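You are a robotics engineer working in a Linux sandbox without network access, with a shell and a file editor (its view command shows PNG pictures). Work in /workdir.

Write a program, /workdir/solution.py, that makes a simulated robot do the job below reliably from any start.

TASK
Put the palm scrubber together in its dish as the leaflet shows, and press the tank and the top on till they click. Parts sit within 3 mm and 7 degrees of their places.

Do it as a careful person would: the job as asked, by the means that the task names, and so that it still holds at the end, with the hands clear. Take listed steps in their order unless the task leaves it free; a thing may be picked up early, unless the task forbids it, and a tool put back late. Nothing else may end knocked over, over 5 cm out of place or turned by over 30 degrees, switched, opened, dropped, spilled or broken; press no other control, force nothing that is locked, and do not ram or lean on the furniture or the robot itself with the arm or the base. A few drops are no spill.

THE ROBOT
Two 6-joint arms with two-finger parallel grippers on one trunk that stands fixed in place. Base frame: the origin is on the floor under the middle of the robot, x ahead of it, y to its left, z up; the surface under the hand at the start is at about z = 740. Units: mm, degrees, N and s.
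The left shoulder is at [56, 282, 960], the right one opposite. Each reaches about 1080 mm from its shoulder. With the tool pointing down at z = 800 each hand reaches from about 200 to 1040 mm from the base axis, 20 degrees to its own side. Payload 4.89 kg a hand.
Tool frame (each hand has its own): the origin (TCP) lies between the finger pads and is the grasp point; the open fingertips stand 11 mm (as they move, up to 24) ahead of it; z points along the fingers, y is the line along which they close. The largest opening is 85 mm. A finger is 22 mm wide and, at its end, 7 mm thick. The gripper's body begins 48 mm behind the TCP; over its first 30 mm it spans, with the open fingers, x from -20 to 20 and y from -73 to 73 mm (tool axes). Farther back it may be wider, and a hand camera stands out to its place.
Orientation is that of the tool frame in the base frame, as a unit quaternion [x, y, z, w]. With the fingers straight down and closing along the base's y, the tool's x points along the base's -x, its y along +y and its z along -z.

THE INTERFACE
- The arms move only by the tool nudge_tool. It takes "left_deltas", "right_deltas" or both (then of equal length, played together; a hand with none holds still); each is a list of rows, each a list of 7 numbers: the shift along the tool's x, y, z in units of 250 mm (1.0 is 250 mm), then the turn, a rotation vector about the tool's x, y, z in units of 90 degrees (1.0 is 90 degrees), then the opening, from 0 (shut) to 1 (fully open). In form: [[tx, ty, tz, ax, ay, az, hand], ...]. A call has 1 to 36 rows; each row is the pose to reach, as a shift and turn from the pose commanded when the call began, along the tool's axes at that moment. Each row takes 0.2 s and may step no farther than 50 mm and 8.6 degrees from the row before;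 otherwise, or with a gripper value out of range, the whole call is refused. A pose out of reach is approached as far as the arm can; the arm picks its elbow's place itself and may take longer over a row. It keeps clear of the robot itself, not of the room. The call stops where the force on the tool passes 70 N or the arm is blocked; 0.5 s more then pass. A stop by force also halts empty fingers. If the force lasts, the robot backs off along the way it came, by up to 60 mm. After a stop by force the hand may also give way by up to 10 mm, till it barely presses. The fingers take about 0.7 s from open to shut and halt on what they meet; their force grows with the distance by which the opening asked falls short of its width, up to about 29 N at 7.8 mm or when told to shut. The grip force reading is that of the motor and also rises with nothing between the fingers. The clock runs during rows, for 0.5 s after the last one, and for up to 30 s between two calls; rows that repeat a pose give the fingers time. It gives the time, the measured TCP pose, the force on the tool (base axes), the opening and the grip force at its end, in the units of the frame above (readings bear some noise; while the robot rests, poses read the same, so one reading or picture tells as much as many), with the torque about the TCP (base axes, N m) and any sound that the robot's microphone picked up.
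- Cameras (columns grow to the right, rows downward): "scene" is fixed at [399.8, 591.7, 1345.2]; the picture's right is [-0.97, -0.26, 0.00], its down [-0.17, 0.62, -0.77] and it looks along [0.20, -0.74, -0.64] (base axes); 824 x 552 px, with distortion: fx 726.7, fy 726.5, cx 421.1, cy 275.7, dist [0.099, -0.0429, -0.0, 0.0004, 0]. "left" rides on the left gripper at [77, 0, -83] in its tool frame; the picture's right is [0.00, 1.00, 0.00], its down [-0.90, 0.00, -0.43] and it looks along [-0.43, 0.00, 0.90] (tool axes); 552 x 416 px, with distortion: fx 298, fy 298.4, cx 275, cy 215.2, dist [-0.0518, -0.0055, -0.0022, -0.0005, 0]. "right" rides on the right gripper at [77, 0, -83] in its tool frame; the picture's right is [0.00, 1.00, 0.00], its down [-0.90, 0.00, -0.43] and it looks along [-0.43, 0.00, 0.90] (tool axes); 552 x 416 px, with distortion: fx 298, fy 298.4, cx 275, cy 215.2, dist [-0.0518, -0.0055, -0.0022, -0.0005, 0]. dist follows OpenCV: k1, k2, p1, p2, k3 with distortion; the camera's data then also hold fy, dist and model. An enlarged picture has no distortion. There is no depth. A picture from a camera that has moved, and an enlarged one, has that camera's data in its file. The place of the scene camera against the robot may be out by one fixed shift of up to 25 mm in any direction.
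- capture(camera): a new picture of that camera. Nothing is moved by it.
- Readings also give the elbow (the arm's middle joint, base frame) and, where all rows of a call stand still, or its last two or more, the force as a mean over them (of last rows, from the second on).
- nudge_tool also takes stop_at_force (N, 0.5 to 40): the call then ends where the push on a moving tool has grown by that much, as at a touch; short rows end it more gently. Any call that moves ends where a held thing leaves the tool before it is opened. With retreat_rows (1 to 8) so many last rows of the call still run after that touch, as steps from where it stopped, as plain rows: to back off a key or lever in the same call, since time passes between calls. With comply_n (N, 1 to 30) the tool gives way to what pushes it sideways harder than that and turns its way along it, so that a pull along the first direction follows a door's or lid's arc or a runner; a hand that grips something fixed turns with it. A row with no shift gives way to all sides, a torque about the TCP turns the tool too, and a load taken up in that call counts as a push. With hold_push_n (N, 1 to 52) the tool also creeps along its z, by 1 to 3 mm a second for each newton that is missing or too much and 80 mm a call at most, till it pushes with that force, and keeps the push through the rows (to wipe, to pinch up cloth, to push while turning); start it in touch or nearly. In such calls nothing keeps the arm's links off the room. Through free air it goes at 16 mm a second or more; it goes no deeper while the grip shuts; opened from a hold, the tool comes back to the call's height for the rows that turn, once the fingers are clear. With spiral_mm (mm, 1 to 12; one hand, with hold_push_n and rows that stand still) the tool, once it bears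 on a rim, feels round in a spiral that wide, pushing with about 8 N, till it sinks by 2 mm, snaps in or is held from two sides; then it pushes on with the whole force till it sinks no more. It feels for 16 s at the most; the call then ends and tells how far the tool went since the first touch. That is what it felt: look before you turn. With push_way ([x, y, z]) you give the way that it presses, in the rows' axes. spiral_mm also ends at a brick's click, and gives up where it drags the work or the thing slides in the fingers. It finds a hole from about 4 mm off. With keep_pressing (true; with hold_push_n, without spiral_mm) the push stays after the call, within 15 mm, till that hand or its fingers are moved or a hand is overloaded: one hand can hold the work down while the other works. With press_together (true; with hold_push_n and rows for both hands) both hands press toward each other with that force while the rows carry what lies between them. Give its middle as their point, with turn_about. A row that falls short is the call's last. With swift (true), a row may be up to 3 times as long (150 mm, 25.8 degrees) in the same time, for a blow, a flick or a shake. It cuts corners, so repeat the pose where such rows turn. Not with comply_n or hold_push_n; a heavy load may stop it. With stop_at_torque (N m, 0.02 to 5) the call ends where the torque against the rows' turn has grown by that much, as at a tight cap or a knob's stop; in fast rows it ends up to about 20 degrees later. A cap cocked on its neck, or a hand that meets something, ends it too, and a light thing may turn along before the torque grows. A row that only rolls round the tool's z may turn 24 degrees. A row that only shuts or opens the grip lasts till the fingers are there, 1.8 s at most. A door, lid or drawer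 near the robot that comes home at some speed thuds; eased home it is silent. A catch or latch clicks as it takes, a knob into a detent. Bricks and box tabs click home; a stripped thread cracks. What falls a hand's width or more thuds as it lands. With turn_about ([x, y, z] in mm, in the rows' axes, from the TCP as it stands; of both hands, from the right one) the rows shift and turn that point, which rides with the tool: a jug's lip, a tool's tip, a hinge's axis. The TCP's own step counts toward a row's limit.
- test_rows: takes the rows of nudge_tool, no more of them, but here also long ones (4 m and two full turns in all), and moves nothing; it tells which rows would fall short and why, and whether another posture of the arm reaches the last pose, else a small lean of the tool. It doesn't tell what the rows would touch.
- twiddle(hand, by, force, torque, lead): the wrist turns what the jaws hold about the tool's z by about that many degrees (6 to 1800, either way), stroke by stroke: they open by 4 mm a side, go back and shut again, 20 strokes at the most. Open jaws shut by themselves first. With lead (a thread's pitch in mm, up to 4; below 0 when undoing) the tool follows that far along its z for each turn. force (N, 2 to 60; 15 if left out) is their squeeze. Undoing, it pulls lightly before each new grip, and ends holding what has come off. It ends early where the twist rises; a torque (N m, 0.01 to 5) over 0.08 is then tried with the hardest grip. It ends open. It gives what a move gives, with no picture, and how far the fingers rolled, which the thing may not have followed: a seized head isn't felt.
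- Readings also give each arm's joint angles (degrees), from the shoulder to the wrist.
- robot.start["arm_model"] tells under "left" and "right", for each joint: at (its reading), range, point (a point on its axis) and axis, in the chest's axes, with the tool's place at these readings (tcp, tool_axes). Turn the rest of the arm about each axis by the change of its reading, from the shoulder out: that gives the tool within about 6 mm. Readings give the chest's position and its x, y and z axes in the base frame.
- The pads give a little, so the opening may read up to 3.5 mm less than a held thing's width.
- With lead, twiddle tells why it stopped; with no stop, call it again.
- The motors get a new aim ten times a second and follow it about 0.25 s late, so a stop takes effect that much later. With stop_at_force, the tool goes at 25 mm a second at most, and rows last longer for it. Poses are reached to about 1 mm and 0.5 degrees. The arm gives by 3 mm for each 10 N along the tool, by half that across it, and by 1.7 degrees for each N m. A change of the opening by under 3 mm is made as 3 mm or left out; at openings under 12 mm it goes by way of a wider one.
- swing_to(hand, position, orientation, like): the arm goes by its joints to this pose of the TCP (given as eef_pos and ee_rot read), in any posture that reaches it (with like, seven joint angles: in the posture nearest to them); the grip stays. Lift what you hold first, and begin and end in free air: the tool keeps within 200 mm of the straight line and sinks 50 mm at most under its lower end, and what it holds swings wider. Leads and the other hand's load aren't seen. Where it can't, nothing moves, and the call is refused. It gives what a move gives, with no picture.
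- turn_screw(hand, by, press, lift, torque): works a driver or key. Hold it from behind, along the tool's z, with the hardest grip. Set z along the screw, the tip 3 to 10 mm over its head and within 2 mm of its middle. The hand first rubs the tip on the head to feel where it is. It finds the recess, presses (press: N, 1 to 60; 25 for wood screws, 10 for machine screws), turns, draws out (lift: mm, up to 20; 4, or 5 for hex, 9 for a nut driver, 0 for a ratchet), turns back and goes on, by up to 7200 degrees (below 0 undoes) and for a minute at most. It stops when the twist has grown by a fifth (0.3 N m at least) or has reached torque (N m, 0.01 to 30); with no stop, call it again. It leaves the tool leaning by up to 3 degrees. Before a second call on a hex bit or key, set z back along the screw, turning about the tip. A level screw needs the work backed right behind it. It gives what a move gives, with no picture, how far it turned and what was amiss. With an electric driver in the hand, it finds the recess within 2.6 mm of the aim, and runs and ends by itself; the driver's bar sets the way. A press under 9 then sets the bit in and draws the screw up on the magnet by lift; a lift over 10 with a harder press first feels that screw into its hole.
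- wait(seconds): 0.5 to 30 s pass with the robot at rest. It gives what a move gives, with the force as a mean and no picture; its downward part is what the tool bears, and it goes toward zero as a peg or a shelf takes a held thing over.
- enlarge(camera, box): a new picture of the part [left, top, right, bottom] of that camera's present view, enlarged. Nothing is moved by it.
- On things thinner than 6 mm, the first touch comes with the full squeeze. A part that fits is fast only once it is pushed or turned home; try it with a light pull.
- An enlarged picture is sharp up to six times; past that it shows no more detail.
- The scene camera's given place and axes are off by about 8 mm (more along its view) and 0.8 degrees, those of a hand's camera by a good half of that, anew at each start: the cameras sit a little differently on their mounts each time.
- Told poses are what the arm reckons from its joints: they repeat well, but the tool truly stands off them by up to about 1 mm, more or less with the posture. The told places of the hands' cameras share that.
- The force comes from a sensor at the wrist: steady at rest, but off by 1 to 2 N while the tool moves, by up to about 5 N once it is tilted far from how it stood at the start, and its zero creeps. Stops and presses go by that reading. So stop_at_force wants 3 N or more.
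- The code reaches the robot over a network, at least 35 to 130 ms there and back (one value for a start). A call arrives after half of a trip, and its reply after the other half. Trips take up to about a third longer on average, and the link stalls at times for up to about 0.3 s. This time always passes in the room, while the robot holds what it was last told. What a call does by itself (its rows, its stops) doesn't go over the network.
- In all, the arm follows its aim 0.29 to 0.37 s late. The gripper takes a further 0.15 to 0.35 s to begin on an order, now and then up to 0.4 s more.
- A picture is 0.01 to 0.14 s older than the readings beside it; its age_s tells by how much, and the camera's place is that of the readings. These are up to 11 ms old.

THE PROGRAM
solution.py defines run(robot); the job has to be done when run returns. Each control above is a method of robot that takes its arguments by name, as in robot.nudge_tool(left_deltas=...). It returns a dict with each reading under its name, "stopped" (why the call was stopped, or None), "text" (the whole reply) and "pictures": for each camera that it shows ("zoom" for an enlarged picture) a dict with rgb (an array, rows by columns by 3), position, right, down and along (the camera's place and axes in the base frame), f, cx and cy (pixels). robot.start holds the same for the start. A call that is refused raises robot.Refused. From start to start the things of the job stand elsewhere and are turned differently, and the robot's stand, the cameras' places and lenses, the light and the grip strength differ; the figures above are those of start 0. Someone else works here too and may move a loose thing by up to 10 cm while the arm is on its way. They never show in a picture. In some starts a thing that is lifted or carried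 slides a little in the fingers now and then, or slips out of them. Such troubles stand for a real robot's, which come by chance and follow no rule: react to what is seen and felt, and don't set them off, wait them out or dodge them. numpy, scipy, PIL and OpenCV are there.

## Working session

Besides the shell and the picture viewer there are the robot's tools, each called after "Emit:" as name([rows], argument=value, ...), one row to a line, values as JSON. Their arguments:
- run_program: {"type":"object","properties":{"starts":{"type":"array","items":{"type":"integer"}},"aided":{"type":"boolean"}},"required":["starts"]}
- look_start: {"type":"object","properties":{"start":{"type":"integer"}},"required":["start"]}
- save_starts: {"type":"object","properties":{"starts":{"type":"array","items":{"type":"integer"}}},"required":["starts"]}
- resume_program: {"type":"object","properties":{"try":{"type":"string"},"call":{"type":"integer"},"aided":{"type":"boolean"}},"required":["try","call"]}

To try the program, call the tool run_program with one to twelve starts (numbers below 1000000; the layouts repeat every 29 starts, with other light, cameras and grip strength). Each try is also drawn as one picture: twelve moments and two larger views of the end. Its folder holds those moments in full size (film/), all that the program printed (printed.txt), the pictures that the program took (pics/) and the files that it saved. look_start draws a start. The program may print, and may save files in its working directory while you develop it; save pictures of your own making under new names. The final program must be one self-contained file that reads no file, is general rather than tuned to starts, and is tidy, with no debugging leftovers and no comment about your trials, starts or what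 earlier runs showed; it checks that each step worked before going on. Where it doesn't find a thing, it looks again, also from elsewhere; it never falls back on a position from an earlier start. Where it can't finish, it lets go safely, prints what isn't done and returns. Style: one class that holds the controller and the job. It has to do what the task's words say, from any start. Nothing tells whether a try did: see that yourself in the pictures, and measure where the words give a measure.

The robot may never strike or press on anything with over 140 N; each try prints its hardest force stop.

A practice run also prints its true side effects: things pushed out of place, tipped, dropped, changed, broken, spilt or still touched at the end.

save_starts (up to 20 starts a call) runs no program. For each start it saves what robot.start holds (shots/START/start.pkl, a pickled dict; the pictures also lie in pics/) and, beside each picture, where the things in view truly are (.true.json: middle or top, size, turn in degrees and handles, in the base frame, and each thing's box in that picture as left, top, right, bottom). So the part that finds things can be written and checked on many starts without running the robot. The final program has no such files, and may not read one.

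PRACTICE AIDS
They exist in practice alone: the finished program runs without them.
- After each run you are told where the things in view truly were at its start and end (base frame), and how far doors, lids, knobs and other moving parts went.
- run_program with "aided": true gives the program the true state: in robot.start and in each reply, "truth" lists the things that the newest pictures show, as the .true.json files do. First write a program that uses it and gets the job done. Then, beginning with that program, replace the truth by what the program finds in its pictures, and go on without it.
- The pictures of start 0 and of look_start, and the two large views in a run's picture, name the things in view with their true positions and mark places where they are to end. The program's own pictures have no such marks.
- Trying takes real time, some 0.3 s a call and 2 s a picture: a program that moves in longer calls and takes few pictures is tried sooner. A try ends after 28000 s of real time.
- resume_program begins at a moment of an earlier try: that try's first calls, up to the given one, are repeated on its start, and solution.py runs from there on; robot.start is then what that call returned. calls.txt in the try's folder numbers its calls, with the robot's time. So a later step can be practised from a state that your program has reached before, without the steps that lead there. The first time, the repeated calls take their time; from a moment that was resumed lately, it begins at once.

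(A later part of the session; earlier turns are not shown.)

Emit:
run_program(starts=[131], aided=true)

```text
start 131: the program ran to its end; ended at 327 s after 220 calls; force stops 0; side effects: none; picture: runs/040_start131/film.png
truly, at the start (base frame, mm): scrubber dish middle [642.0, 25.0, 764.0], turned -170.0 degrees; bristle head middle [763.0, 223.0, 768.0], turned 43.0 degrees; soap valve middle [556.0, -121.0, 764.0], turned -115.0 degrees; tank seal middle [549.0, 216.0, 756.0], turned -1.0 degrees; pump spring middle [521.0, 84.0, 751.0], turned -89.0 degrees; soap tank middle [758.0, 64.0, 774.0], turned 31.0 degrees; pump top middle [535.0, 26.0, 764.0], turned -165.0 degrees; small grey board middle [645.0, 70.0, 747.0], turned -90.0 degrees; tray divider middle [625.0, -167.0, 766.0], turned 0.0 degrees; striped glass cloth middle [548.0, 405.0, 750.0], its own corners [[651.0, 506.0, 745.0], [490.0, 532.0, 741.0], [454.0, 291.0, 741.0], [642.0, 291.0, 743.0]], 55% lying open; cloth tray middle [655.0, -330.0, 760.0], turned -90.0 degrees; checked tea towel middle [757.0, 401.0, 754.0], its own corners [[804.0, 437.0, 748.0], [701.0, 514.0, 726.0], [655.0, 285.0, 748.0], [867.0, 307.0, 741.0]], 37% lying open; scrubber leaflet middle [919.0, 43.0, 874.0], turned -88.0 degrees
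truly, at the end (base frame, mm): scrubber dish middle [643.0, 25.0, 764.0], turned -170.0 degrees; bristle head middle [644.0, 24.0, 779.0], turned 9.0 degrees; soap valve middle [644.0, 23.0, 797.0], turned -85.0 degrees; tank seal middle [644.0, 24.0, 789.0], turned -10.0 degrees; pump spring middle [644.0, 23.0, 845.0], turned -18.0 degrees; soap tank middle [644.0, 24.0, 819.0], turned 13.0 degrees; pump top middle [644.0, 24.0, 850.0], turned -166.0 degrees; lemon curd jar middle [535.0, -560.0, 766.0], turned -90.0 degrees; striped glass cloth middle [548.0, 405.0, 750.0], its own corners [[651.0, 506.0, 745.0], [490.0, 532.0, 741.0], [454.0, 291.0, 741.0], [642.0, 291.0, 743.0]], 55% lying open; plum jam jar middle [525.0, -655.0, 766.0], turned -90.0 degrees; shortbread box middle [655.0, -560.0, 756.0], turned 3.0 degrees; fudge box middle [640.0, -650.0, 755.0], turned -4.0 degrees; cloth tray middle [655.0, -330.0, 760.0], turned -90.0 degrees; brown carton left bottom flap middle [550.0, -805.0, 748.0], turned to 0.0 degrees (shut 90.0, open 0.0); checked tea towel middle [757.0, 401.0, 754.0], its own corners [[804.0, 437.0, 748.0], [701.0, 514.0, 726.0], [655.0, 285.0, 748.0], [867.0, 307.0, 741.0]], 37% lying open; brown carton front bottom flap middle [546.0, -830.0, 742.0], turned to 0.0 degrees (shut 90.0, open 0.0)
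truly, parts that move: brown carton left bottom flap turns from 90 (shut) to 0 (open) degrees: 0 at the start, 0 to 0 on the way, 0 at the end; brown carton front bottom flap turns from 90 (shut) to 0 (open) degrees: 0 at the start, 0 to 0 on the way, 0 at the end
The scrubber is put together.
```

Emit:
run_program(starts=[116,117,118,119,120,121,122,124,125,126,140], aided=true)

```text
start 116: the program ran to its end; ended at 446 s after 288 calls; force stops 0; side effects: none; picture: runs/041_start116/film.png
truly, at the start (base frame, mm): scrubber dish middle [552.0, 62.0, 764.0], turned 79.0 degrees; bristle head middle [680.0, 118.0, 773.0], turned -94.0 degrees; soap valve middle [626.0, -159.0, 764.0], turned 89.0 degrees; tank seal middle [572.0, 193.0, 756.0], turned 57.0 degrees; pump spring middle [747.0, -154.0, 751.0], turned -88.0 degrees; soap tank middle [706.0, -17.0, 779.0], turned 177.0 degrees; pump top middle [573.0, -169.0, 768.0], turned -7.0 degrees; cloth tray middle [655.0, -380.0, 760.0], turned -90.0 degrees; tray divider middle [625.0, -217.0, 766.0], turned 0.0 degrees; small grey board middle [638.0, 15.0, 747.0], turned -94.0 degrees; striped glass cloth middle [548.0, 355.0, 750.0], its own corners [[651.0, 456.0, 745.0], [490.0, 482.0, 741.0], [454.0, 241.0, 741.0], [642.0, 241.0, 743.0]], 55% lying open; shortbread box middle [655.0, -610.0, 756.0], turned 3.0 degrees; lemon curd jar middle [535.0, -610.0, 766.0], turned -90.0 degrees; checked tea towel middle [757.0, 351.0, 754.0], its own corners [[804.0, 387.0, 748.0], [701.0, 464.0, 726.0], [655.0, 235.0, 748.0], [867.0, 257.0, 741.0]], 37% lying open; scrubber leaflet middle [896.0, 12.0, 874.0], turned -88.0 degrees; fudge box middle [640.0, -700.0, 755.0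], turned -4.0 degrees
truly, at the end (base frame, mm): scrubber dish middle [575.0, 61.0, 764.0], turned 80.0 degrees; bristle head middle [575.0, 61.0, 779.0], turned -107.0 degrees; soap valve middle [575.0, 61.0, 797.0], turned 73.0 degrees; tank seal middle [575.0, 60.0, 789.0], turned 42.0 degrees; pump spring middle [575.0, 61.0, 845.0], turned -165.0 degrees; soap tank middle [575.0, 61.0, 819.0], turned 178.0 degrees; pump top middle [575.0, 61.0, 850.0], turned 98.0 degrees; lemon curd jar middle [535.0, -610.0, 766.0], turned -90.0 degrees; striped glass cloth middle [548.0, 355.0, 750.0], its own corners [[651.0, 456.0, 745.0], [490.0, 482.0, 741.0], [454.0, 241.0, 741.0], [642.0, 241.0, 743.0]], 55% lying open; plum jam jar middle [525.0, -705.0, 766.0], turned -90.0 degrees; shortbread box middle [655.0, -610.0, 756.0], turned 3.0 degrees; cloth tray middle [655.0, -380.0, 760.0], turned -90.0 degrees; fudge box middle [640.0, -700.0, 755.0], turned -4.0 degrees; tray divider middle [625.0, -217.0, 766.0], turned 0.0 degrees; checked tea towel middle [757.0, 351.0, 754.0], its own corners [[804.0, 387.0, 748.0], [701.0, 464.0, 726.0], [655.0, 235.0, 748.0], [867.0, 257.0, 741.0]], 37% lying open; brown carton left bottom flap middle [550.0, -855.0, 748.0], turned to 0.0 degrees (shut 90.0, open 0.0)
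truly, parts that move: brown carton left bottom flap turns from 90 (shut) to 0 (open) degrees: 0 at the start, 0 to 0 on the way, 0 at the end
The scrubber is put together.

start 117: the program ran to its end; ended at 355 s after 237 calls; force stops 0; side effects: none; picture: runs/041_start117/film.png
truly, at the start (base frame, mm): scrubber dish middle [712.0, 53.0, 764.0], turned -109.0 degrees; bristle head middle [799.0, -52.0, 767.0], turned 5.0 degrees; soap valve middle [653.0, 249.0, 764.0], turned 38.0 degrees; tank seal middle [594.0, 222.0, 756.0], turned -18.0 degrees; pump spring middle [734.0, -120.0, 763.0], turned 163.0 degrees; soap tank middle [714.0, -46.0, 779.0], turned -87.0 degrees; pump top middle [636.0, -75.0, 768.0], turned 41.0 degrees; tray divider middle [675.0, -167.0, 766.0], turned 0.0 degrees; cloth tray middle [705.0, -330.0, 760.0], turned -90.0 degrees; lemon curd jar middle [585.0, -560.0, 766.0], turned -90.0 degrees; striped glass cloth middle [598.0, 405.0, 750.0], its own corners [[701.0, 506.0, 745.0], [540.0, 532.0, 741.0], [504.0, 291.0, 741.0], [692.0, 291.0, 743.0]], 55% lying open; shortbread box middle [705.0, -560.0, 756.0], turned 3.0 degrees; small grey board middle [675.0, 57.0, 747.0], turned -87.0 degrees
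truly, at the end (base frame, mm): scrubber dish middle [712.0, 53.0, 764.0], turned -109.0 degrees; bristle head middle [714.0, 53.0, 779.0], turned 21.0 degrees; soap valve middle [714.0, 53.0, 797.0], turned 56.0 degrees; tank seal middle [713.0, 53.0, 789.0], turned -33.0 degrees; pump spring middle [713.0, 53.0, 845.0], turned -95.0 degrees; soap tank middle [714.0, 53.0, 819.0], turned -72.0 degrees; pump top middle [714.0, 53.0, 850.0], turned 56.0 degrees; lemon curd jar middle [585.0, -560.0, 766.0], turned -90.0 degrees; striped glass cloth middle [598.0, 405.0, 750.0], its own corners [[701.0, 506.0, 745.0], [540.0, 532.0, 741.0], [504.0, 291.0, 741.0], [692.0, 291.0, 743.0]], 55% lying open; plum jam jar middle [575.0, -655.0, 766.0], turned -90.0 degrees; shortbread box middle [705.0, -560.0, 756.0], turned 3.0 degrees; fudge box middle [690.0, -650.0, 755.0], turned -4.0 degrees; cloth tray middle [705.0, -330.0, 760.0], turned -90.0 degrees; brown carton left bottom flap middle [600.0, -805.0, 748.0], turned to 0.0 degrees (shut 90.0, open 0.0); brown carton front bottom flap middle [596.0, -830.0, 742.0], turned to 0.0 degrees (shut 90.0, open 0.0)
truly, parts that move: brown carton left bottom flap turns from 90 (shut) to 0 (open) degrees: 0 at the start, 0 to 0 on the way, 0 at the end; brown carton front bottom flap turns from 90 (shut) to 0 (open) degrees: 0 at the start, 0 to 0 on the way, 0 at the end
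The scrubber is put together.

start 118: the program ran to its end; ended at 328 s after 218 calls; force stops 0; side effects: none; picture: runs/041_start118/film.png
truly, at the start (base frame, mm): scrubber dish middle [639.0, 74.0, 764.0], turned 168.0 degrees; bristle head middle [654.0, 173.0, 773.0], turned -162.0 degrees; soap valve middle [653.0, 244.0, 764.0], turned -43.0 degrees; tank seal middle [601.0, 268.0, 756.0], turned -104.0 degrees; pump spring middle [544.0, 212.0, 751.0], turned 79.0 degrees; soap tank middle [696.0, -41.0, 779.0], turned -82.0 degrees; pump top middle [618.0, -25.0, 768.0], turned 138.0 degrees; striped glass cloth middle [548.0, 455.0, 750.0], its own corners [[651.0, 556.0, 745.0], [490.0, 582.0, 741.0], [454.0, 341.0, 741.0], [642.0, 341.0, 743.0]], 55% lying open; checked tea towel middle [757.0, 451.0, 754.0], its own corners [[804.0, 487.0, 748.0], [701.0, 564.0, 726.0], [655.0, 335.0, 748.0], [867.0, 357.0, 741.0]], 37% lying open; tray divider middle [625.0, -117.0, 766.0], turned 0.0 degrees; small grey board middle [657.0, 114.0, 747.0], turned -95.0 degrees; cloth tray middle [655.0, -280.0, 760.0], turned -90.0 degrees; scrubber leaflet middle [906.0, 99.0, 874.0], turned -87.0 degrees
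truly, at the end (base frame, mm): scrubber dish middle [640.0, 74.0, 764.0], turned 168.0 degrees; bristle head middle [641.0, 74.0, 779.0], turned -162.0 degrees; soap valve middle [640.0, 74.0, 797.0], turned -57.0 degrees; tank seal middle [641.0, 74.0, 789.0], turned -117.0 degrees; pump spring middle [641.0, 74.0, 845.0], turned 12.0 degrees; soap tank middle [641.0, 74.0, 819.0], turned -69.0 degrees; pump top middle [641.0, 74.0, 850.0], turned 153.0 degrees; lemon curd jar middle [535.0, -510.0, 766.0], turned -90.0 degrees; plum jam jar middle [525.0, -605.0, 766.0], turned -90.0 degrees; striped glass cloth middle [548.0, 455.0, 750.0], its own corners [[651.0, 556.0, 745.0], [490.0, 582.0, 741.0], [454.0, 341.0, 741.0], [642.0, 341.0, 743.0]], 55% lying open; shortbread box middle [655.0, -510.0, 756.0], turned 3.0 degrees; fudge box middle [640.0, -600.0, 755.0], turned -4.0 degrees; brown carton left bottom flap middle [550.0, -755.0, 748.0], turned to 0.0 degrees (shut 90.0, open 0.0); brown carton front bottom flap middle [546.0, -780.0, 742.0], turned to 0.0 degrees (shut 90.0, open 0.0); cloth tray middle [655.0, -280.0, 760.0], turned -90.0 degrees; brown carton left wall middle [625.0, -755.0, 748.0], turned to 2.0 degrees (shut 90.0, open 0.0)
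truly, parts that move: brown carton left bottom flap turns from 90 (shut) to 0 (open) degrees: 0 at the start, 0 to 0 on the way, 0 at the end; brown carton front bottom flap turns from 90 (shut) to 0 (open) degrees: 0 at the start, 0 to 0 on the way, 0 at the end; brown carton left wall turns from 90 (shut) to 0 (open) degrees: 2 at the start, 2 to 2 on the way, 2 at the end
The scrubber is put together.

start 119: the program ran to its end; ended at 321 s after 217 calls; force stops 0; side effects: none; picture: runs/041_start119/film.png
truly, at the start (base frame, mm): scrubber dish middle [773.0, 113.0, 764.0], turned -11.0 degrees; bristle head middle [641.0, 144.0, 773.0], turned -157.0 degrees; soap valve middle [614.0, 303.0, 764.0], turned 90.0 degrees; tank seal middle [622.0, 250.0, 756.0], turned 178.0 degrees; pump spring middle [684.0, 222.0, 763.0], turned 13.0 degrees; soap tank middle [765.0, 256.0, 779.0], turned 43.0 degrees; pump top middle [759.0, -60.0, 768.0], turned -156.0 degrees; tray divider middle [675.0, -117.0, 766.0], turned 0.0 degrees; cloth tray middle [705.0, -280.0, 760.0], turned -90.0 degrees; striped glass cloth middle [598.0, 455.0, 750.0], its own corners [[701.0, 556.0, 745.0], [540.0, 582.0, 741.0], [504.0, 341.0, 741.0], [692.0, 341.0, 743.0]], 55% lying open; small grey board middle [708.0, 121.0, 747.0], turned -87.0 degrees; checked tea towel middle [807.0, 451.0, 754.0], its own corners [[854.0, 487.0, 748.0], [751.0, 564.0, 726.0], [705.0, 335.0, 748.0], [917.0, 357.0, 741.0]], 37% lying open; scrubber leaflet middle [956.0, 74.0, 874.0], turned -89.0 degrees
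truly, at the end (base frame, mm): scrubber dish middle [774.0, 113.0, 764.0], turned -11.0 degrees; bristle head middle [775.0, 113.0, 779.0], turned -153.0 degrees; soap valve middle [775.0, 112.0, 797.0], turned 130.0 degrees; tank seal middle [775.0, 113.0, 789.0], turned -170.0 degrees; pump spring middle [774.0, 113.0, 845.0], turned 0.0 degrees; soap tank middle [775.0, 113.0, 819.0], turned 26.0 degrees; pump top middle [775.0, 113.0, 850.0], turned -114.0 degrees; lemon curd jar middle [585.0, -510.0, 766.0], turned -90.0 degrees; plum jam jar middle [575.0, -605.0, 766.0], turned -90.0 degrees; striped glass cloth middle [598.0, 455.0, 750.0], its own corners [[701.0, 556.0, 745.0], [540.0, 582.0, 741.0], [504.0, 341.0, 741.0], [692.0, 341.0, 743.0]], 55% lying open; shortbread box middle [705.0, -510.0, 756.0], turned 3.0 degrees; fudge box middle [690.0, -600.0, 755.0], turned -4.0 degrees; brown carton left bottom flap middle [600.0, -755.0, 748.0], turned to 0.0 degrees (shut 90.0, open 0.0); brown carton front bottom flap middle [596.0, -780.0, 742.0], turned to 0.0 degrees (shut 90.0, open 0.0); cloth tray middle [705.0, -280.0, 760.0], turned -90.0 degrees; brown carton left wall middle [675.0, -755.0, 748.0], turned to 2.0 degrees (shut 90.0, open 0.0)
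truly, parts that move: brown carton left bottom flap turns from 90 (shut) to 0 (open) degrees: 0 at the start, 0 to 0 on the way, 0 at the end; brown carton front bottom flap turns from 90 (shut) to 0 (open) degrees: 0 at the start, 0 to 0 on the way, 0 at the end; brown carton left wall turns from 90 (shut) to 0 (open) degrees: 2 at the start, 2 to 2 on the way, 2 at the end
The scrubber is put together.

start 120: the program ran to its end; ended at 432 s after 264 calls; force stops 0; side effects: none; picture: runs/041_start120/film.png
truly, at the start (base frame, mm): scrubber dish middle [580.0, 184.0, 764.0], turned 98.0 degrees; bristle head middle [727.0, 160.0, 773.0], turned 171.0 degrees; soap valve middle [649.0, 89.0, 764.0], turned 67.0 degrees; tank seal middle [543.0, 43.0, 755.0], turned 22.0 degrees; pump spring middle [731.0, -140.0, 751.0], turned -98.0 degrees; soap tank middle [655.0, -95.0, 779.0], turned -99.0 degrees; pump top middle [660.0, 14.0, 768.0], turned 37.0 degrees; checked tea towel middle [757.0, 352.0, 754.0], its own corners [[804.0, 388.0, 748.0], [701.0, 464.0, 726.0], [654.0, 235.0, 748.0], [867.0, 258.0, 741.0]], 37% lying open; tray divider middle [625.0, -217.0, 766.0], turned 0.0 degrees; striped glass cloth middle [547.0, 355.0, 750.0], its own corners [[651.0, 456.0, 745.0], [490.0, 482.0, 741.0], [454.0, 241.0, 741.0], [641.0, 242.0, 743.0]], 55% lying open; small grey board middle [638.0, 14.0, 747.0], turned -99.0 degrees; cloth tray middle [655.0, -380.0, 760.0], turned -90.0 degrees; scrubber leaflet middle [904.0, -17.0, 874.0], turned -93.0 degrees
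truly, at the end (base frame, mm): scrubber dish middle [599.0, 185.0, 764.0], turned 99.0 degrees; bristle head middle [600.0, 185.0, 779.0], turned 172.0 degrees; soap valve middle [599.0, 185.0, 797.0], turned 64.0 degrees; tank seal middle [600.0, 185.0, 789.0], turned 21.0 degrees; soap tank middle [600.0, 185.0, 819.0], turned -84.0 degrees; pump top middle [600.0, 185.0, 850.0], turned 55.0 degrees; lemon curd jar middle [535.0, -610.0, 766.0], turned -90.0 degrees; striped glass cloth middle [547.0, 355.0, 750.0], its own corners [[651.0, 456.0, 745.0], [490.0, 482.0, 741.0], [454.0, 241.0, 741.0], [641.0, 242.0, 743.0]], 55% lying open; plum jam jar middle [525.0, -705.0, 766.0], turned -90.0 degrees; shortbread box middle [655.0, -610.0, 756.0], turned 3.0 degrees; cloth tray middle [655.0, -380.0, 760.0], turned -90.0 degrees; fudge box middle [640.0, -700.0, 755.0], turned -4.0 degrees; tray divider middle [625.0, -217.0, 766.0], turned 0.0 degrees; checked tea towel middle [757.0, 352.0, 754.0], its own corners [[804.0, 388.0, 748.0], [701.0, 464.0, 726.0], [654.0, 235.0, 748.0], [867.0, 258.0, 741.0]], 37% lying open; brown carton left bottom flap middle [550.0, -855.0, 748.0], turned to 0.0 degrees (shut 90.0, open 0.0)
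truly, parts that move: brown carton left bottom flap turns from 90 (shut) to 0 (open) degrees: 0 at the start, 0 to 0 on the way, 0 at the end
The scrubber is put together.

start 121: the program ran to its end; ended at 307 s after 211 calls; force stops 0; side effects: none; picture: runs/041_start121/film.png
truly, at the start (base frame, mm): scrubber dish middle [514.0, 99.0, 764.0], turned 168.0 degrees; bristle head middle [633.0, 228.0, 773.0], turned 53.0 degrees; soap valve middle [610.0, 157.0, 764.0], turned 22.0 degrees; tank seal middle [489.0, 207.0, 755.0], turned -5.0 degrees; pump spring middle [679.0, 104.0, 763.0], turned 162.0 degrees; soap tank middle [656.0, -17.0, 779.0], turned -34.0 degrees; pump top middle [510.0, -42.0, 768.0], turned -15.0 degrees; tray divider middle [575.0, -117.0, 766.0], turned 0.0 degrees; cloth tray middle [605.0, -280.0, 760.0], turned -90.0 degrees; striped glass cloth middle [498.0, 455.0, 750.0], its own corners [[601.0, 556.0, 745.0], [440.0, 582.0, 741.0], [404.0, 341.0, 741.0], [592.0, 341.0, 743.0]], 55% lying open; small grey board middle [590.0, 107.0, 747.0], turned -88.0 degrees; checked tea towel middle [707.0, 451.0, 754.0], its own corners [[754.0, 487.0, 748.0], [651.0, 564.0, 726.0], [605.0, 335.0, 748.0], [817.0, 357.0, 741.0]], 37% lying open; scrubber leaflet middle [841.0, 88.0, 874.0], turned -88.0 degrees; shortbread box middle [605.0, -510.0, 756.0], turned 3.0 degrees; lemon curd jar middle [485.0, -510.0, 766.0], turned -90.0 degrees
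truly, at the end (base frame, mm): scrubber dish middle [525.0, 99.0, 764.0], turned 168.0 degrees; bristle head middle [526.0, 99.0, 779.0], turned 36.0 degrees; soap valve middle [525.0, 98.0, 797.0], turned 17.0 degrees; tank seal middle [525.0, 99.0, 789.0], turned -19.0 degrees; pump spring middle [525.0, 98.0, 845.0], turned 159.0 degrees; soap tank middle [526.0, 99.0, 819.0], turned -21.0 degrees; pump top middle [526.0, 99.0, 850.0], turned -1.0 degrees; lemon curd jar middle [485.0, -510.0, 766.0], turned -90.0 degrees; plum jam jar middle [475.0, -605.0, 766.0], turned -90.0 degrees; striped glass cloth middle [498.0, 455.0, 750.0], its own corners [[601.0, 556.0, 745.0], [440.0, 582.0, 741.0], [404.0, 341.0, 741.0], [592.0, 341.0, 743.0]], 55% lying open; shortbread box middle [605.0, -510.0, 756.0], turned 3.0 degrees; fudge box middle [590.0, -600.0, 755.0], turned -4.0 degrees; brown carton left bottom flap middle [500.0, -755.0, 748.0], turned to 0.0 degrees (shut 90.0, open 0.0); cloth tray middle [605.0, -280.0, 760.0], turned -90.0 degrees; checked tea towel middle [707.0, 451.0, 754.0], its own corners [[754.0, 487.0, 748.0], [651.0, 564.0, 726.0], [605.0, 335.0, 748.0], [817.0, 357.0, 741.0]], 37% lying open; brown carton front bottom flap middle [496.0, -780.0, 742.0], turned to 0.0 degrees (shut 90.0, open 0.0)
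truly, parts that move: brown carton left bottom flap turns from 90 (shut) to 0 (open) degrees: 0 at the start, 0 to 0 on the way, 0 at the end; brown carton front bottom flap turns from 90 (shut) to 0 (open) degrees: 0 at the start, 0 to 0 on the way, 0 at the end
The scrubber is put together.

start 122: the program ran to its end; ended at 432 s after 303 calls; force stops 0; side effects: none; picture: runs/041_start122/film.png
truly, at the start (base frame, mm): scrubber dish middle [493.0, 18.0, 763.0], turned 68.0 degrees; bristle head middle [643.0, 173.0, 773.0], turned -16.0 degrees; soap valve middle [472.0, -160.0, 747.0], turned 98.0 degrees; tank seal middle [560.0, 180.0, 756.0], turned -90.0 degrees; pump spring middle [689.0, -38.0, 763.0], turned -19.0 degrees; soap tank middle [673.0, -136.0, 779.0], turned 159.0 degrees; pump top middle [600.0, 7.0, 768.0], turned 60.0 degrees; tray divider middle [575.0, -217.0, 766.0], turned 0.0 degrees; checked tea towel middle [707.0, 351.0, 754.0], its own corners [[754.0, 387.0, 748.0], [651.0, 464.0, 726.0], [605.0, 235.0, 748.0], [817.0, 257.0, 741.0]], 37% lying open; striped glass cloth middle [498.0, 355.0, 750.0], its own corners [[601.0, 456.0, 745.0], [440.0, 482.0, 741.0], [404.0, 241.0, 741.0], [592.0, 241.0, 743.0]], 55% lying open; cloth tray middle [605.0, -380.0, 760.0], turned -90.0 degrees; small grey board middle [595.0, 20.0, 747.0], turned -90.0 degrees; scrubber leaflet middle [829.0, 2.0, 874.0], turned -89.0 degrees
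truly, at the end (base frame, mm): scrubber dish middle [528.0, 38.0, 764.0], turned 66.0 degrees; bristle head middle [529.0, 39.0, 779.0], turned -31.0 degrees; soap valve middle [529.0, 40.0, 797.0], turned 81.0 degrees; tank seal middle [528.0, 40.0, 789.0], turned -107.0 degrees; pump spring middle [528.0, 39.0, 845.0], turned -8.0 degrees; soap tank middle [529.0, 39.0, 819.0], turned 174.0 degrees; pump top middle [529.0, 39.0, 850.0], turned 96.0 degrees; lemon curd jar middle [485.0, -610.0, 766.0], turned -90.0 degrees; striped glass cloth middle [498.0, 355.0, 750.0], its own corners [[601.0, 456.0, 745.0], [440.0, 482.0, 741.0], [404.0, 241.0, 741.0], [592.0, 241.0, 743.0]], 55% lying open; plum jam jar middle [475.0, -705.0, 766.0], turned -90.0 degrees; shortbread box middle [605.0, -610.0, 756.0], turned 3.0 degrees; cloth tray middle [605.0, -380.0, 760.0], turned -90.0 degrees; fudge box middle [590.0, -700.0, 755.0], turned -4.0 degrees; tray divider middle [575.0, -217.0, 766.0], turned 0.0 degrees; checked tea towel middle [707.0, 351.0, 754.0], its own corners [[754.0, 387.0, 748.0], [651.0, 464.0, 726.0], [605.0, 235.0, 748.0], [817.0, 257.0, 741.0]], 37% lying open; brown carton left bottom flap middle [500.0, -855.0, 748.0], turned to 0.0 degrees (shut 90.0, open 0.0)
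truly, parts that move: brown carton left bottom flap turns from 90 (shut) to 0 (open) degrees: 0 at the start, 0 to 0 on the way, 0 at the end
The scrubber is put together.

start 124: the program ran to its end; ended at 337 s after 218 calls; force stops 0; side effects: none; picture: runs/041_start124/film.png
truly, at the start (base frame, mm): scrubber dish middle [643.0, -45.0, 764.0], turned 145.0 degrees; bristle head middle [737.0, 70.0, 773.0], turned -130.0 degrees; soap valve middle [766.0, 136.0, 764.0], turned 90.0 degrees; tank seal middle [626.0, 101.0, 756.0], turned -21.0 degrees; pump spring middle [762.0, -209.0, 763.0], turned 116.0 degrees; soap tank middle [799.0, -43.0, 774.0], turned -142.0 degrees; pump top middle [795.0, -143.0, 764.0], turned -79.0 degrees; striped glass cloth middle [598.0, 305.0, 750.0], its own corners [[701.0, 406.0, 745.0], [540.0, 432.0, 741.0], [504.0, 191.0, 741.0], [692.0, 191.0, 743.0]], 55% lying open; tray divider middle [675.0, -267.0, 766.0], turned 0.0 degrees; small grey board middle [685.0, -35.0, 747.0], turned -89.0 degrees; cloth tray middle [705.0, -430.0, 760.0], turned -90.0 degrees; checked tea towel middle [807.0, 301.0, 754.0], its own corners [[854.0, 337.0, 748.0], [751.0, 414.0, 726.0], [705.0, 185.0, 748.0], [917.0, 207.0, 741.0]], 37% lying open
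truly, at the end (base frame, mm): scrubber dish middle [644.0, -45.0, 764.0], turned 145.0 degrees; bristle head middle [645.0, -44.0, 779.0], turned -147.0 degrees; soap valve middle [645.0, -45.0, 797.0], turned 69.0 degrees; tank seal middle [645.0, -44.0, 789.0], turned -39.0 degrees; pump spring middle [645.0, -45.0, 845.0], turned 96.0 degrees; soap tank middle [645.0, -44.0, 819.0], turned -145.0 degrees; pump top middle [645.0, -44.0, 850.0], turned -78.0 degrees; lemon curd jar middle [585.0, -660.0, 766.0], turned -90.0 degrees; striped glass cloth middle [598.0, 305.0, 750.0], its own corners [[701.0, 406.0, 745.0], [540.0, 432.0, 741.0], [504.0, 191.0, 741.0], [692.0, 191.0, 743.0]], 55% lying open; plum jam jar middle [575.0, -755.0, 766.0], turned -90.0 degrees; cloth tray middle [705.0, -430.0, 760.0], turned -90.0 degrees; shortbread box middle [705.0, -660.0, 756.0], turned 3.0 degrees; tray divider middle [675.0, -267.0, 766.0], turned 0.0 degrees; fudge box middle [690.0, -750.0, 755.0], turned -4.0 degrees
The scrubber is put together.

start 125: the program ran to its end; ended at 298 s after 202 calls; force stops 0; side effects: none; picture: runs/041_start125/film.png
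truly, at the start (base frame, mm): scrubber dish middle [626.0, 73.0, 764.0], turned 1.0 degrees; bristle head middle [646.0, 211.0, 773.0], turned -156.0 degrees; soap valve middle [498.0, 150.0, 764.0], turned 22.0 degrees; tank seal middle [548.0, 254.0, 756.0], turned -50.0 degrees; pump spring middle [496.0, -8.0, 763.0], turned -147.0 degrees; soap tank middle [506.0, -102.0, 779.0], turned 117.0 degrees; pump top middle [686.0, -99.0, 763.0], turned -22.0 degrees; tray divider middle [575.0, -167.0, 766.0], turned 0.0 degrees; cloth tray middle [605.0, -330.0, 760.0], turned -90.0 degrees; checked tea towel middle [707.0, 402.0, 754.0], its own corners [[754.0, 438.0, 748.0], [651.0, 514.0, 726.0], [604.0, 285.0, 748.0], [817.0, 308.0, 741.0]], 37% lying open; striped glass cloth middle [497.0, 405.0, 750.0], its own corners [[601.0, 506.0, 745.0], [440.0, 532.0, 741.0], [404.0, 291.0, 741.0], [591.0, 292.0, 743.0]], 55% lying open; small grey board middle [584.0, 72.0, 747.0], turned -93.0 degrees; scrubber leaflet middle [858.0, 47.0, 874.0], turned -86.0 degrees
truly, at the end (base frame, mm): scrubber dish middle [627.0, 73.0, 764.0], turned 1.0 degrees; bristle head middle [628.0, 73.0, 779.0], turned -170.0 degrees; soap valve middle [628.0, 74.0, 797.0], turned 17.0 degrees; tank seal middle [628.0, 73.0, 789.0], turned -68.0 degrees; soap tank middle [628.0, 73.0, 819.0], turned 147.0 degrees; pump top middle [628.0, 73.0, 850.0], turned -6.0 degrees; lemon curd jar middle [485.0, -560.0, 766.0], turned -90.0 degrees; striped glass cloth middle [497.0, 405.0, 750.0], its own corners [[601.0, 506.0, 745.0], [440.0, 532.0, 741.0], [404.0, 291.0, 741.0], [591.0, 292.0, 743.0]], 55% lying open; plum jam jar middle [475.0, -655.0, 766.0], turned -90.0 degrees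; shortbread box middle [605.0, -560.0, 756.0], turned 3.0 degrees; fudge box middle [590.0, -650.0, 755.0], turned -4.0 degrees; cloth tray middle [605.0, -330.0, 760.0], turned -90.0 degrees; checked tea towel middle [707.0, 402.0, 754.0], its own corners [[754.0, 438.0, 748.0], [651.0, 514.0, 726.0], [604.0, 285.0, 748.0], [817.0, 308.0, 741.0]], 37% lying open; brown carton left bottom flap middle [500.0, -805.0, 748.0], turned to 0.0 degrees (shut 90.0, open 0.0); brown carton left wall middle [575.0, -805.0, 748.0], turned to 2.0 degrees (shut 90.0, open 0.0); brown carton front bottom flap middle [496.0, -830.0, 742.0], turned to 0.0 degrees (shut 90.0, open 0.0)
truly, parts that move: brown carton left bottom flap turns from 90 (shut) to 0 (open) degrees: 0 at the start, 0 to 0 on the way, 0 at the end; brown carton front bottom flap turns from 90 (shut) to 0 (open) degrees: 0 at the start, 0 to 0 on the way, 0 at the end; brown carton left wall turns from 90 (shut) to 0 (open) degrees: 2 at the start, 2 to 2 on the way, 2 at the end
The scrubber is put together.

start 126: the program ran to its end; ended at 391 s after 256 calls; force stops 0; side effects: none; picture: runs/041_start126/film.png
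truly, at the start (base frame, mm): scrubber dish middle [647.0, 7.0, 764.0], turned -90.0 degrees; bristle head middle [693.0, 120.0, 773.0], turned 75.0 degrees; soap valve middle [724.0, 186.0, 764.0], turned 97.0 degrees; tank seal middle [557.0, 155.0, 756.0], turned 78.0 degrees; pump spring middle [521.0, 65.0, 751.0], turned 86.0 degrees; soap tank middle [704.0, -120.0, 779.0], turned 85.0 degrees; pump top middle [598.0, -115.0, 768.0], turned -25.0 degrees; tray divider middle [625.0, -217.0, 766.0], turned 0.0 degrees; striped glass cloth middle [548.0, 355.0, 750.0], its own corners [[651.0, 456.0, 745.0], [490.0, 482.0, 741.0], [454.0, 241.0, 741.0], [642.0, 241.0, 743.0]], 55% lying open; checked tea towel middle [757.0, 351.0, 754.0], its own corners [[804.0, 387.0, 748.0], [701.0, 464.0, 726.0], [655.0, 235.0, 748.0], [867.0, 257.0, 741.0]], 37% lying open; cloth tray middle [655.0, -380.0, 760.0], turned -90.0 degrees; small grey board middle [647.0, 7.0, 747.0], turned -90.0 degrees; scrubber leaflet middle [881.0, 14.0, 874.0], turned -95.0 degrees
truly, at the end (base frame, mm): scrubber dish middle [647.0, 7.0, 764.0], turned -90.0 degrees; bristle head middle [648.0, 7.0, 779.0], turned 66.0 degrees; soap valve middle [648.0, 7.0, 797.0], turned 88.0 degrees; tank seal middle [649.0, 7.0, 789.0], turned 61.0 degrees; pump spring middle [648.0, 7.0, 845.0], turned -86.0 degrees; soap tank middle [648.0, 7.0, 819.0], turned 102.0 degrees; pump top middle [648.0, 7.0, 850.0], turned -4.0 degrees; lemon curd jar middle [535.0, -610.0, 766.0], turned -90.0 degrees; striped glass cloth middle [548.0, 355.0, 750.0], its own corners [[651.0, 456.0, 745.0], [490.0, 482.0, 741.0], [454.0, 241.0, 741.0], [642.0, 241.0, 743.0]], 55% lying open; plum jam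 jar middle [525.0, -705.0, 766.0], turned -90.0 degrees; shortbread box middle [655.0, -610.0, 756.0], turned 3.0 degrees; cloth tray middle [655.0, -380.0, 760.0], turned -90.0 degrees; fudge box middle [640.0, -700.0, 755.0], turned -4.0 degrees; tray divider middle [625.0, -217.0, 766.0], turned 0.0 degrees; checked tea towel middle [757.0, 351.0, 754.0], its own corners [[804.0, 387.0, 748.0], [701.0, 464.0, 726.0], [655.0, 235.0, 748.0], [867.0, 257.0, 741.0]], 37% lying open; brown carton left bottom flap middle [550.0, -855.0, 748.0], turned to 0.0 degrees (shut 90.0, open 0.0)
truly, parts that move: brown carton left bottom flap turns from 90 (shut) to 0 (open) degrees: 0 at the start, 0 to 0 on the way, 0 at the end
The scrubber is put together.

start 140: the program ran to its end; ended at 321 s after 215 calls; force stops 0; side effects: none; picture: runs/041_start140/film.png
truly, at the start (base frame, mm): scrubber dish middle [691.0, -111.0, 764.0], turned 25.0 degrees; bristle head middle [794.0, 60.0, 773.0], turned -130.0 degrees; soap valve middle [809.0, -108.0, 764.0], turned -30.0 degrees; tank seal middle [700.0, 89.0, 756.0], turned -147.0 degrees; pump spring middle [779.0, -257.0, 763.0], turned 45.0 degrees; soap tank middle [845.0, -42.0, 779.0], turned 119.0 degrees; pump top middle [640.0, -212.0, 764.0], turned 148.0 degrees; striped glass cloth middle [648.0, 255.0, 750.0], its own corners [[751.0, 356.0, 745.0], [590.0, 382.0, 741.0], [554.0, 141.0, 741.0], [742.0, 141.0, 743.0]], 55% lying open; cloth tray middle [755.0, -480.0, 760.0], turned -90.0 degrees; tray divider middle [725.0, -317.0, 766.0], turned 0.0 degrees; lemon curd jar middle [635.0, -710.0, 766.0], turned -90.0 degrees; small grey board middle [761.0, -80.0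, 747.0], turned -95.0 degrees; shortbread box middle [755.0, -710.0, 756.0], turned 3.0 degrees
truly, at the end (base frame, mm): scrubber dish middle [692.0, -110.0, 764.0], turned 25.0 degrees; bristle head middle [692.0, -110.0, 779.0], turned -145.0 degrees; tank seal middle [693.0, -110.0, 789.0], turned -157.0 degrees; pump spring middle [693.0, -110.0, 845.0], turned 25.0 degrees; soap tank middle [692.0, -110.0, 819.0], turned 120.0 degrees; pump top middle [692.0, -110.0, 850.0], turned 153.0 degrees; lemon curd jar middle [635.0, -710.0, 766.0], turned -90.0 degrees; striped glass cloth middle [648.0, 255.0, 750.0], its own corners [[751.0, 356.0, 745.0], [590.0, 382.0, 741.0], [554.0, 141.0, 741.0], [742.0, 141.0, 743.0]], 55% lying open; cloth tray middle [755.0, -480.0, 760.0], turned -90.0 degrees; tray divider middle [725.0, -317.0, 766.0], turned 0.0 degrees; plum jam jar middle [625.0, -805.0, 766.0], turned -90.0 degrees
The scrubber is put together.
```

```bash
cd /workdir && for r in runs/04[01]_*; do echo "== $r"; grep -E "SETB|press|offset \[ ?-?[0-9]\.[0-9]|thud|socket dish|load head|lower head|state head 0|state head [0-3]\." $r/out.txt | sed -E 's/ +/ /g; s/\([^)]*\) //g' | cut -c1-150; done
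```

```text
== runs/040_start131
 92 c59 s54 socket dish 0.91 [0.13 0.15 0.12] 0.09 ERR [ 0.7 -0.1 1.1] tilt 0.1/0 at [642.0, 25.0, 764.0]
 92 c60 s57 load head choice 0 ERR [ 0.5 -0.2 0.3] tilt 0.1/0 at [683.0, 2.0, 829.0]
 98 c63 s57 lower head offset [0. 0. 0.] at [-0.09 -0.33 0.34] short 0.34
 104 c69 s60 state head 0.63 -0.07 0.68 set()
== runs/041_start116
 108 c69 s54 socket dish 0.87 [0.05 0.36 0.26] 0.06 ERR [0.3 0.4 0.9] tilt 0.1/0 at [575.0, 61.0, 764.0]
 108 c70 s57 load head choice 1 ERR [0.1 0.8 0.2] tilt 0.2/0 at [616.0, 37.0, 830.0]
 113 c73 s57 lower head offset [0. 0. 0.] at [ 0.5 -0.2 0.71] short 0.71
 119 c79 s60 state head 0.92 -0.18 0.19 set()
 186 c131 s81 press seal [-0.3 -0.21 -0.86] [0.4 0.2 2.6]
 422 c272 s134 lower top offset [1.4 0. 0. ] at [1.02 0.13 7.6 ] short 7.60
 425 c275 s134 lower top offset [0.7 1.21 0. ] at [1.12 1.33 7.9 ] short 7.90
 429 c278 s134 lower top offset [-0.7 1.21 0. ] at [0.32 1.03 1.9 ] short 1.90
== runs/041_start117
 120 c74 s59 socket dish 0.92 [ 0.43 -0.25 -0.23] 0.07 ERR [0.5 0.6 1.1] tilt 0.1/0 at [712.0, 53.0, 764.0]
 120 c75 s62 load head choice 0 ERR [0. 0.6 1. ] tilt 0.1/1 at [752.0, 76.0, 829.0]
 126 c78 s62 lower head offset [0. 0. 0.] at [ 0.17 -0.02 0.33] short 0.33
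 132 c84 s65 state head 0.83 -0.42 0.19 set()
 178 c119 s78 SETBACK seal it has moved
== runs/041_start118
 96 c59 s54 socket dish 0.89 [0.06 0.03 0.3 ] 0.05 ERR [-0.1 0.9 0.6] tilt 0.1/0 at [639.0, 74.0, 764.0]
 96 c60 s57 load head choice 1 ERR [-0.1 0.6 -0.2] tilt 1.1/0 at [684.0, 63.0, 830.0]
 102 c63 s57 lower head offset [0. 0. 0.] at [ 0.28 -0.16 0.76] short 0.76
 108 c69 s60 state head 0.89 -0.32 0.69 set()
== runs/041_start119
 83 c50 s51 SETBACK head it has moved
 123 c77 s77 socket dish 0.77 [-0.2 0.04 0.44] 0.04 ERR [-0.8 0.3 1.6] tilt 0.0/0 at [773.0, 113.0, 764.0]
 123 c78 s80 load head choice 1 ERR [-1.2 -0. 2.2] tilt 0.4/0 at [818.0, 101.0, 830.0]
 128 c81 s80 lower head offset [0. 0. 0.] at [0.1 0.47 0.79] short 0.79
 137 c88 s83 state head 0.59 0.20 0.27 set()
== runs/041_start120
 114 c69 s58 socket dish 0.87 [ 0.11 -0.15 0.1 ] 0.09 ERR [ 0.1 -1.3 0.9] tilt 0.1/0 at [598.0, 185.0, 764.0]
 114 c70 s61 load head choice 0 ERR [ 0. -0.7 -0.6] tilt 1.1/0 at [643.0, 172.0, 830.0]
 120 c73 s61 lower head offset [0. 0. 0.] at [ 0.71 -0.01 -0.32] short -0.32
 126 c79 s64 state head 0.38 0.01 0.49 set()
== runs/041_start121
 110 c69 s56 socket dish 0.88 [-0.07 0.41 0.32] 0.06 ERR [-0. 0.9 1.1] tilt 0.1/0 at [524.0, 100.0, 764.0]
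 110 c70 s59 load head choice 1 ERR [-0.5 1. 1. ] tilt 0.5/1 at [569.0, 88.0, 830.0]
 116 c73 s59 lower head offset [0. 0. 0.] at [ 0.56 -0.32 0.33] short 0.33
 122 c79 s62 state head 0.71 -0.12 0.62 set()
 249 c175 s100 lower spring offset [1.4 0. 0. ] at [1.14 0.22 3.46] short -0.30
== runs/041_start122
 112 c69 s60 socket dish 0.83 [ 0.02 -0.42 0.36] 0.05 ERR [-0.8 -0.2 1.1] tilt 0.0/0 at [528.0, 38.0, 764.0]
 112 c70 s63 load head choice 1 ERR [-0.2 0.6 1.6] tilt 0.3/0 at [568.0, 14.0, 830.0]
 118 c73 s63 lower head offset [0. 0. 0.] at [-0.29 0.62 0.84] short 0.84
 125 c79 s66 state head 0.71 -0.13 0.39 set()
 331 c230 s126 lower spring offset [1.4 0. 0. ] at [1.19 0.07 7.54] short 3.40
 335 c233 s126 lower spring offset [0.7 1.21 0. ] at [0.99 1.27 7.84] short 3.70
 338 c236 s126 lower spring offset [-0.7 1.21 0. ] at [-1.01 1.47 8.04] short 3.90
 342 c239 s126 lower spring offset [-1.4 0. 0. ] at [-1.01 -0.33 7.94] short 3.80
 345 c242 s126 lower spring offset [-0.7 -1.21 0. ] at [-0.21 -1.43 7.84] short 3.71
 348 c245 s126 lower spring offset [ 0.7 -1.21 0. ] at [ 0.79 -0.73 7.94] short 3.80
 352 c248 s126 lower spring offset [2.17 1.25 0. ] at [2.29 1.07 3.94] short -0.20
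 418 c295 s145 press top [ 0.01 -0.12 -1.4 ] [-0.4 0.6 0.6]
== runs/041_start124
 121 c76 s60 socket dish 0.91 [ 0.38 -0.73 0.2 ] 0.06 ERR [-0.5 0.1 0.8] tilt 0.1/0 at [643.0, -45.0, 764.0]
 121 c77 s63 load head choice 1 ERR [-0.8 0. 1.1] tilt 0.5/0 at [683.0, -68.0, 830.0]
 127 c80 s63 lower head offset [0. 0. 0.] at [0.62 0.06 0.62] short 0.62
 134 c86 s66 state head 0.78 -0.21 0.40 set()
== runs/041_start125
 96 c59 s55 socket dish 0.84 [0.25 0.23 0.33] 0.07 ERR [0.9 0.4 1.2] tilt 0.1/0 at [626.0, 73.0, 764.0]
 96 c60 s58 load head choice 1 ERR [ 0.1 -0.2 1.4] tilt 0.4/0 at [672.0, 61.0, 830.0]
 102 c63 s58 lower head offset [0. 0. 0.] at [-0.19 0.21 0.6 ] short 0.60
 108 c69 s61 state head 0.43 -0.11 0.47 set()
 237 c165 s99 lower spring offset [1.4 0. 0. ] at [1.58 0.22 3.82] short 0.12
== runs/041_start126
 89 c51 s52 SETBACK head it has moved
 132 c78 s77 socket dish 0.89 [0.13 0.16 0.27] 0.06 ERR [ 0.4 -1.3 1.2] tilt 0.1/0 at [647.0, 7.0, 764.0]
 132 c79 s80 load head choice 1 ERR [ 0.4 -1.1 1.2] tilt 0.2/0 at [687.0, -17.0, 830.0]
 137 c82 s80 lower head offset [0. 0. 0.] at [0.06 0.06 0.13] short 0.13
 144 c88 s83 state head 0.33 -0.01 0.18 set()
== runs/041_start140
 120 c73 s63 socket dish 0.88 [ 1.56 0.04 -0.04] 0.09 ERR [1. 0.2 0.9] tilt 0.1/0 at [691.0, -111.0, 764.0]
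 120 c74 s66 load head choice 1 ERR [ 0.8 -0.4 0.8] tilt 0.4/0 at [731.0, -134.0, 830.0]
 126 c77 s66 lower head offset [0. 0. 0.] at [0.21 0.52 0.48] short 0.48
 139 c85 s69 state head 0.55 -0.03 0.06 set()
```

```bash
cd /workdir && grep -vE "find|table|calib" runs/041_start122/out.txt | tail -42 | sed -E 's/ +/ /g' | cut -c1-260; echo; grep -vE "find|table|calib" runs/041_start116/out.txt | tail -14 | sed -E 's/ +/ /g' | cut -c1-260
```

```text
 299 c209 s119 inspect tank 0.83 ERR [-0.5 0.9 -1. ] tilt 0.4/0 at [528.0, 39.0, 819.0]
 299 c209 s119 state tank 1.51 -0.15 0.42 {'tank'}
 306 c213 s120 inspect spring 0.88 ERR [ 0.5 1.5 -1.3] tilt 1.6/0 at [689.0, -38.0, 763.0]
 306 c213 s120 state spring 178.65 -82.32 1.63 {'tank'}
 306 c213 s120 grasp spring mount right ([ 0. 0. 32.51] [ 0. 0. -1.] 0.00) 34.00 roll 5.76 [ 0.02 0.02 -1. ] (7.28 31.43)
 314 c216 s121 still there spring 0.95 [ 0.33 -0.61 0.59]
 316 c218 s122 still there spring 0.88 [ 0.05 -0.35 0.5 ]
 317 c219 s122 grip spring 20.00 [-0.06 -0.11 0.64] [-0.3 0.3 0. ]
 317 c219 s122 carry spring 3 11 [38.65 43.6 29.1 ]
 323 c223 s123 socket tank 0.91 [0.27 1.83 0.17] 0.06 ERR [-0.4 1.2 -0.7] tilt 0.1/0 at [528.0, 39.0, 819.0]
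 323 c224 s126 load spring choice 0 (0.86 [-2.12 0.2 0.05] 0.63) (0.86 [-1.09 0.28 -1.15] 1.83) (0.87 [-1.1 0.27 -1.1 ] 2.26) ERR [ 2.3 1.6 -2.6] tilt 0.8/2 at [552.0, 53.0, 896.0]
 328 c227 s126 lower spring offset [0. 0. 0.] at [0.19 0.27 7.84] short 3.70
 331 c230 s126 lower spring offset [1.4 0. 0. ] at [1.19 0.07 7.54] short 3.40
 335 c233 s126 lower spring offset [0.7 1.21 0. ] at [0.99 1.27 7.84] short 3.70
 338 c236 s126 lower spring offset [-0.7 1.21 0. ] at [-1.01 1.47 8.04] short 3.90
 342 c239 s126 lower spring offset [-1.4 0. 0. ] at [-1.01 -0.33 7.94] short 3.80
 345 c242 s126 lower spring offset [-0.7 -1.21 0. ] at [-0.21 -1.43 7.84] short 3.71
 348 c245 s126 lower spring offset [ 0.7 -1.21 0. ] at [ 0.79 -0.73 7.94] short 3.80
 352 c248 s126 lower spring offset [2.17 1.25 0. ] at [2.29 1.07 3.94] short -0.20
 358 c256 s128 inspect dish 0.66 ERR [-0.5 1. 0.1] tilt 0.0/0 at [528.0, 38.0, 764.0]
 358 c256 s130 natural 0.83 ERR [-0. 1.3 -0.2] tilt 0.0/0 at [527.0, 39.0, 845.0] free 0.84 ERR [-0.3 1.3 -0. ] tilt 1.3/0 at [527.0, 39.0, 845.0]
 358 c256 s130 inspect spring 0.83 ERR [-0. 1.3 -0.2] tilt 0.0/0 at [527.0, 39.0, 845.0]
 358 c256 s130 state spring 1.45 0.16 0.00 {'tank'}
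 367 c260 s131 inspect top 0.14 ERR [ -6. 41.3 -10. ] tilt 30.5/0 at [595.0, -30.0, 768.0]
 379 c271 s136 inspect top 0.90 ERR [-0.1 0.7 0. ] tilt 0.0/0 at [595.0, -30.0, 768.0]
 379 c271 s136 state top 95.92 -81.81 0.00 {'tank'}
 379 c271 s136 grasp top mount right ([ 0. 0. 26.98] [ 0. 0. -1.] 0.00) 59.50 roll 9.56 [ 0. 0. -1.] (7.88 12.75)
 385 c274 s137 still there top 0.95 [ 0.06 -0.22 -0.29]
 387 c276 s138 still there top 0.97 [-0.04 -0.08 0.4 ]
 389 c277 s138 grip top 46.00 [ 0.39 -0. -0.52] [-0.8 0.4 2.9]
 389 c277 s138 carry top 0 9 [15.81 8.29 2.02]
 394 c281 s139 socket tank 0.90 [-0.25 0.97 0.02] 0.08 ERR [-0.8 0.9 -0.2] tilt 0.1/0 at [528.0, 39.0, 819.0]
 394 c282 s142 load top choice 0 (0.90 [-0.18 0.34 -0.03] 0.42) (0.91 [ 0.04 0.36 -0.47] 0.39) (0.91 [ 0.05 0.36 -0.48] 0.40) ERR [-0.2 0.2 -0.5] tilt 0.3/0 at [565.0, 61.0, 900.0]
 399 c285 s142 lower top offset [0. 0. 0.] at [0.48 0.4 0.8 ] short 0.80
 402 c286 s142 > ['heard: snap']
 410 c293 s144 inspect dish 0.58 ERR [-0.5 0.6 0.8] tilt 0.0/0 at [528.0, 38.0, 764.0]
 410 c293 s145 inspect top 0.80 ERR [-0.2 1.4 -1.9] tilt 0.3/0 at [528.0, 39.0, 850.0]
 410 c293 s145 state top 1.84 -2.45 0.28 {'top', 'tank'}
 418 c295 s145 press top [ 0.01 -0.12 -1.4 ] [-0.4 0.6 0.6]
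 425 c301 s147 inspect dish 0.70 ERR [-0.2 1.3 0. ] tilt 0.0/0 at [528.0, 38.0, 764.0]
 425 c301 s148 inspect top 0.91 ERR [-0.6 1.3 -1.2] tilt 0.1/0 at [529.0, 39.0, 850.0]
 425 c301 s148 state top 1.10 -0.96 0.12 {'top', 'tank'}

 402 c258 s129 still there top 1.00 [0.27 0.61 0.27]
 404 c260 s130 still there top 1.00 [0.16 0.63 0.31]
 406 c261 s130 grip top 46.10 [-0.18 0.43 -0.42] [-0.3 0.1 1.3]
 406 c261 s130 carry top 8 16 [12.69 28.43 42.23]
 414 c265 s131 socket tank 0.86 [-0.17 -1.06 -0.2 ] 0.03 ERR [ 1.3 -1. -0.2] tilt 0.0/0 at [575.0, 60.0, 819.0]
 414 c266 s134 load top choice 0 (0.90 [ 0.88 -0.69 0.02] 0.47) (0.91 [ 0.64 -0.66 0.48] 0.64) (0.91 [ 0.64 -0.66 0.48] 0.68) ERR [ 1.3 -1.1 -0. ] tilt 0.5/1 at [612.0, 82.0, 899.0]
 418 c269 s134 lower top offset [0. 0. 0.] at [0.12 0.43 7. ] short 7.00
 422 c272 s134 lower top offset [1.4 0. 0. ] at [1.02 0.13 7.6 ] short 7.60
 425 c275 s134 lower top offset [0.7 1.21 0. ] at [1.12 1.33 7.9 ] short 7.90
 429 c278 s134 lower top offset [-0.7 1.21 0. ] at [0.32 1.03 1.9 ] short 1.90
 432 c279 s134 > ['heard: snap']
 440 c286 s136 inspect dish 0.89 ERR [ 1.4 -1.1 0.5] tilt 0.0/0 at [575.0, 61.0, 764.0]
 440 c286 s137 inspect top 0.93 ERR [ 1.4 -1.2 -0.7] tilt 0.2/0 at [575.0, 61.0, 850.0]
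 440 c286 s137 state top 0.15 -0.98 0.20 {'top', 'tank'}
```

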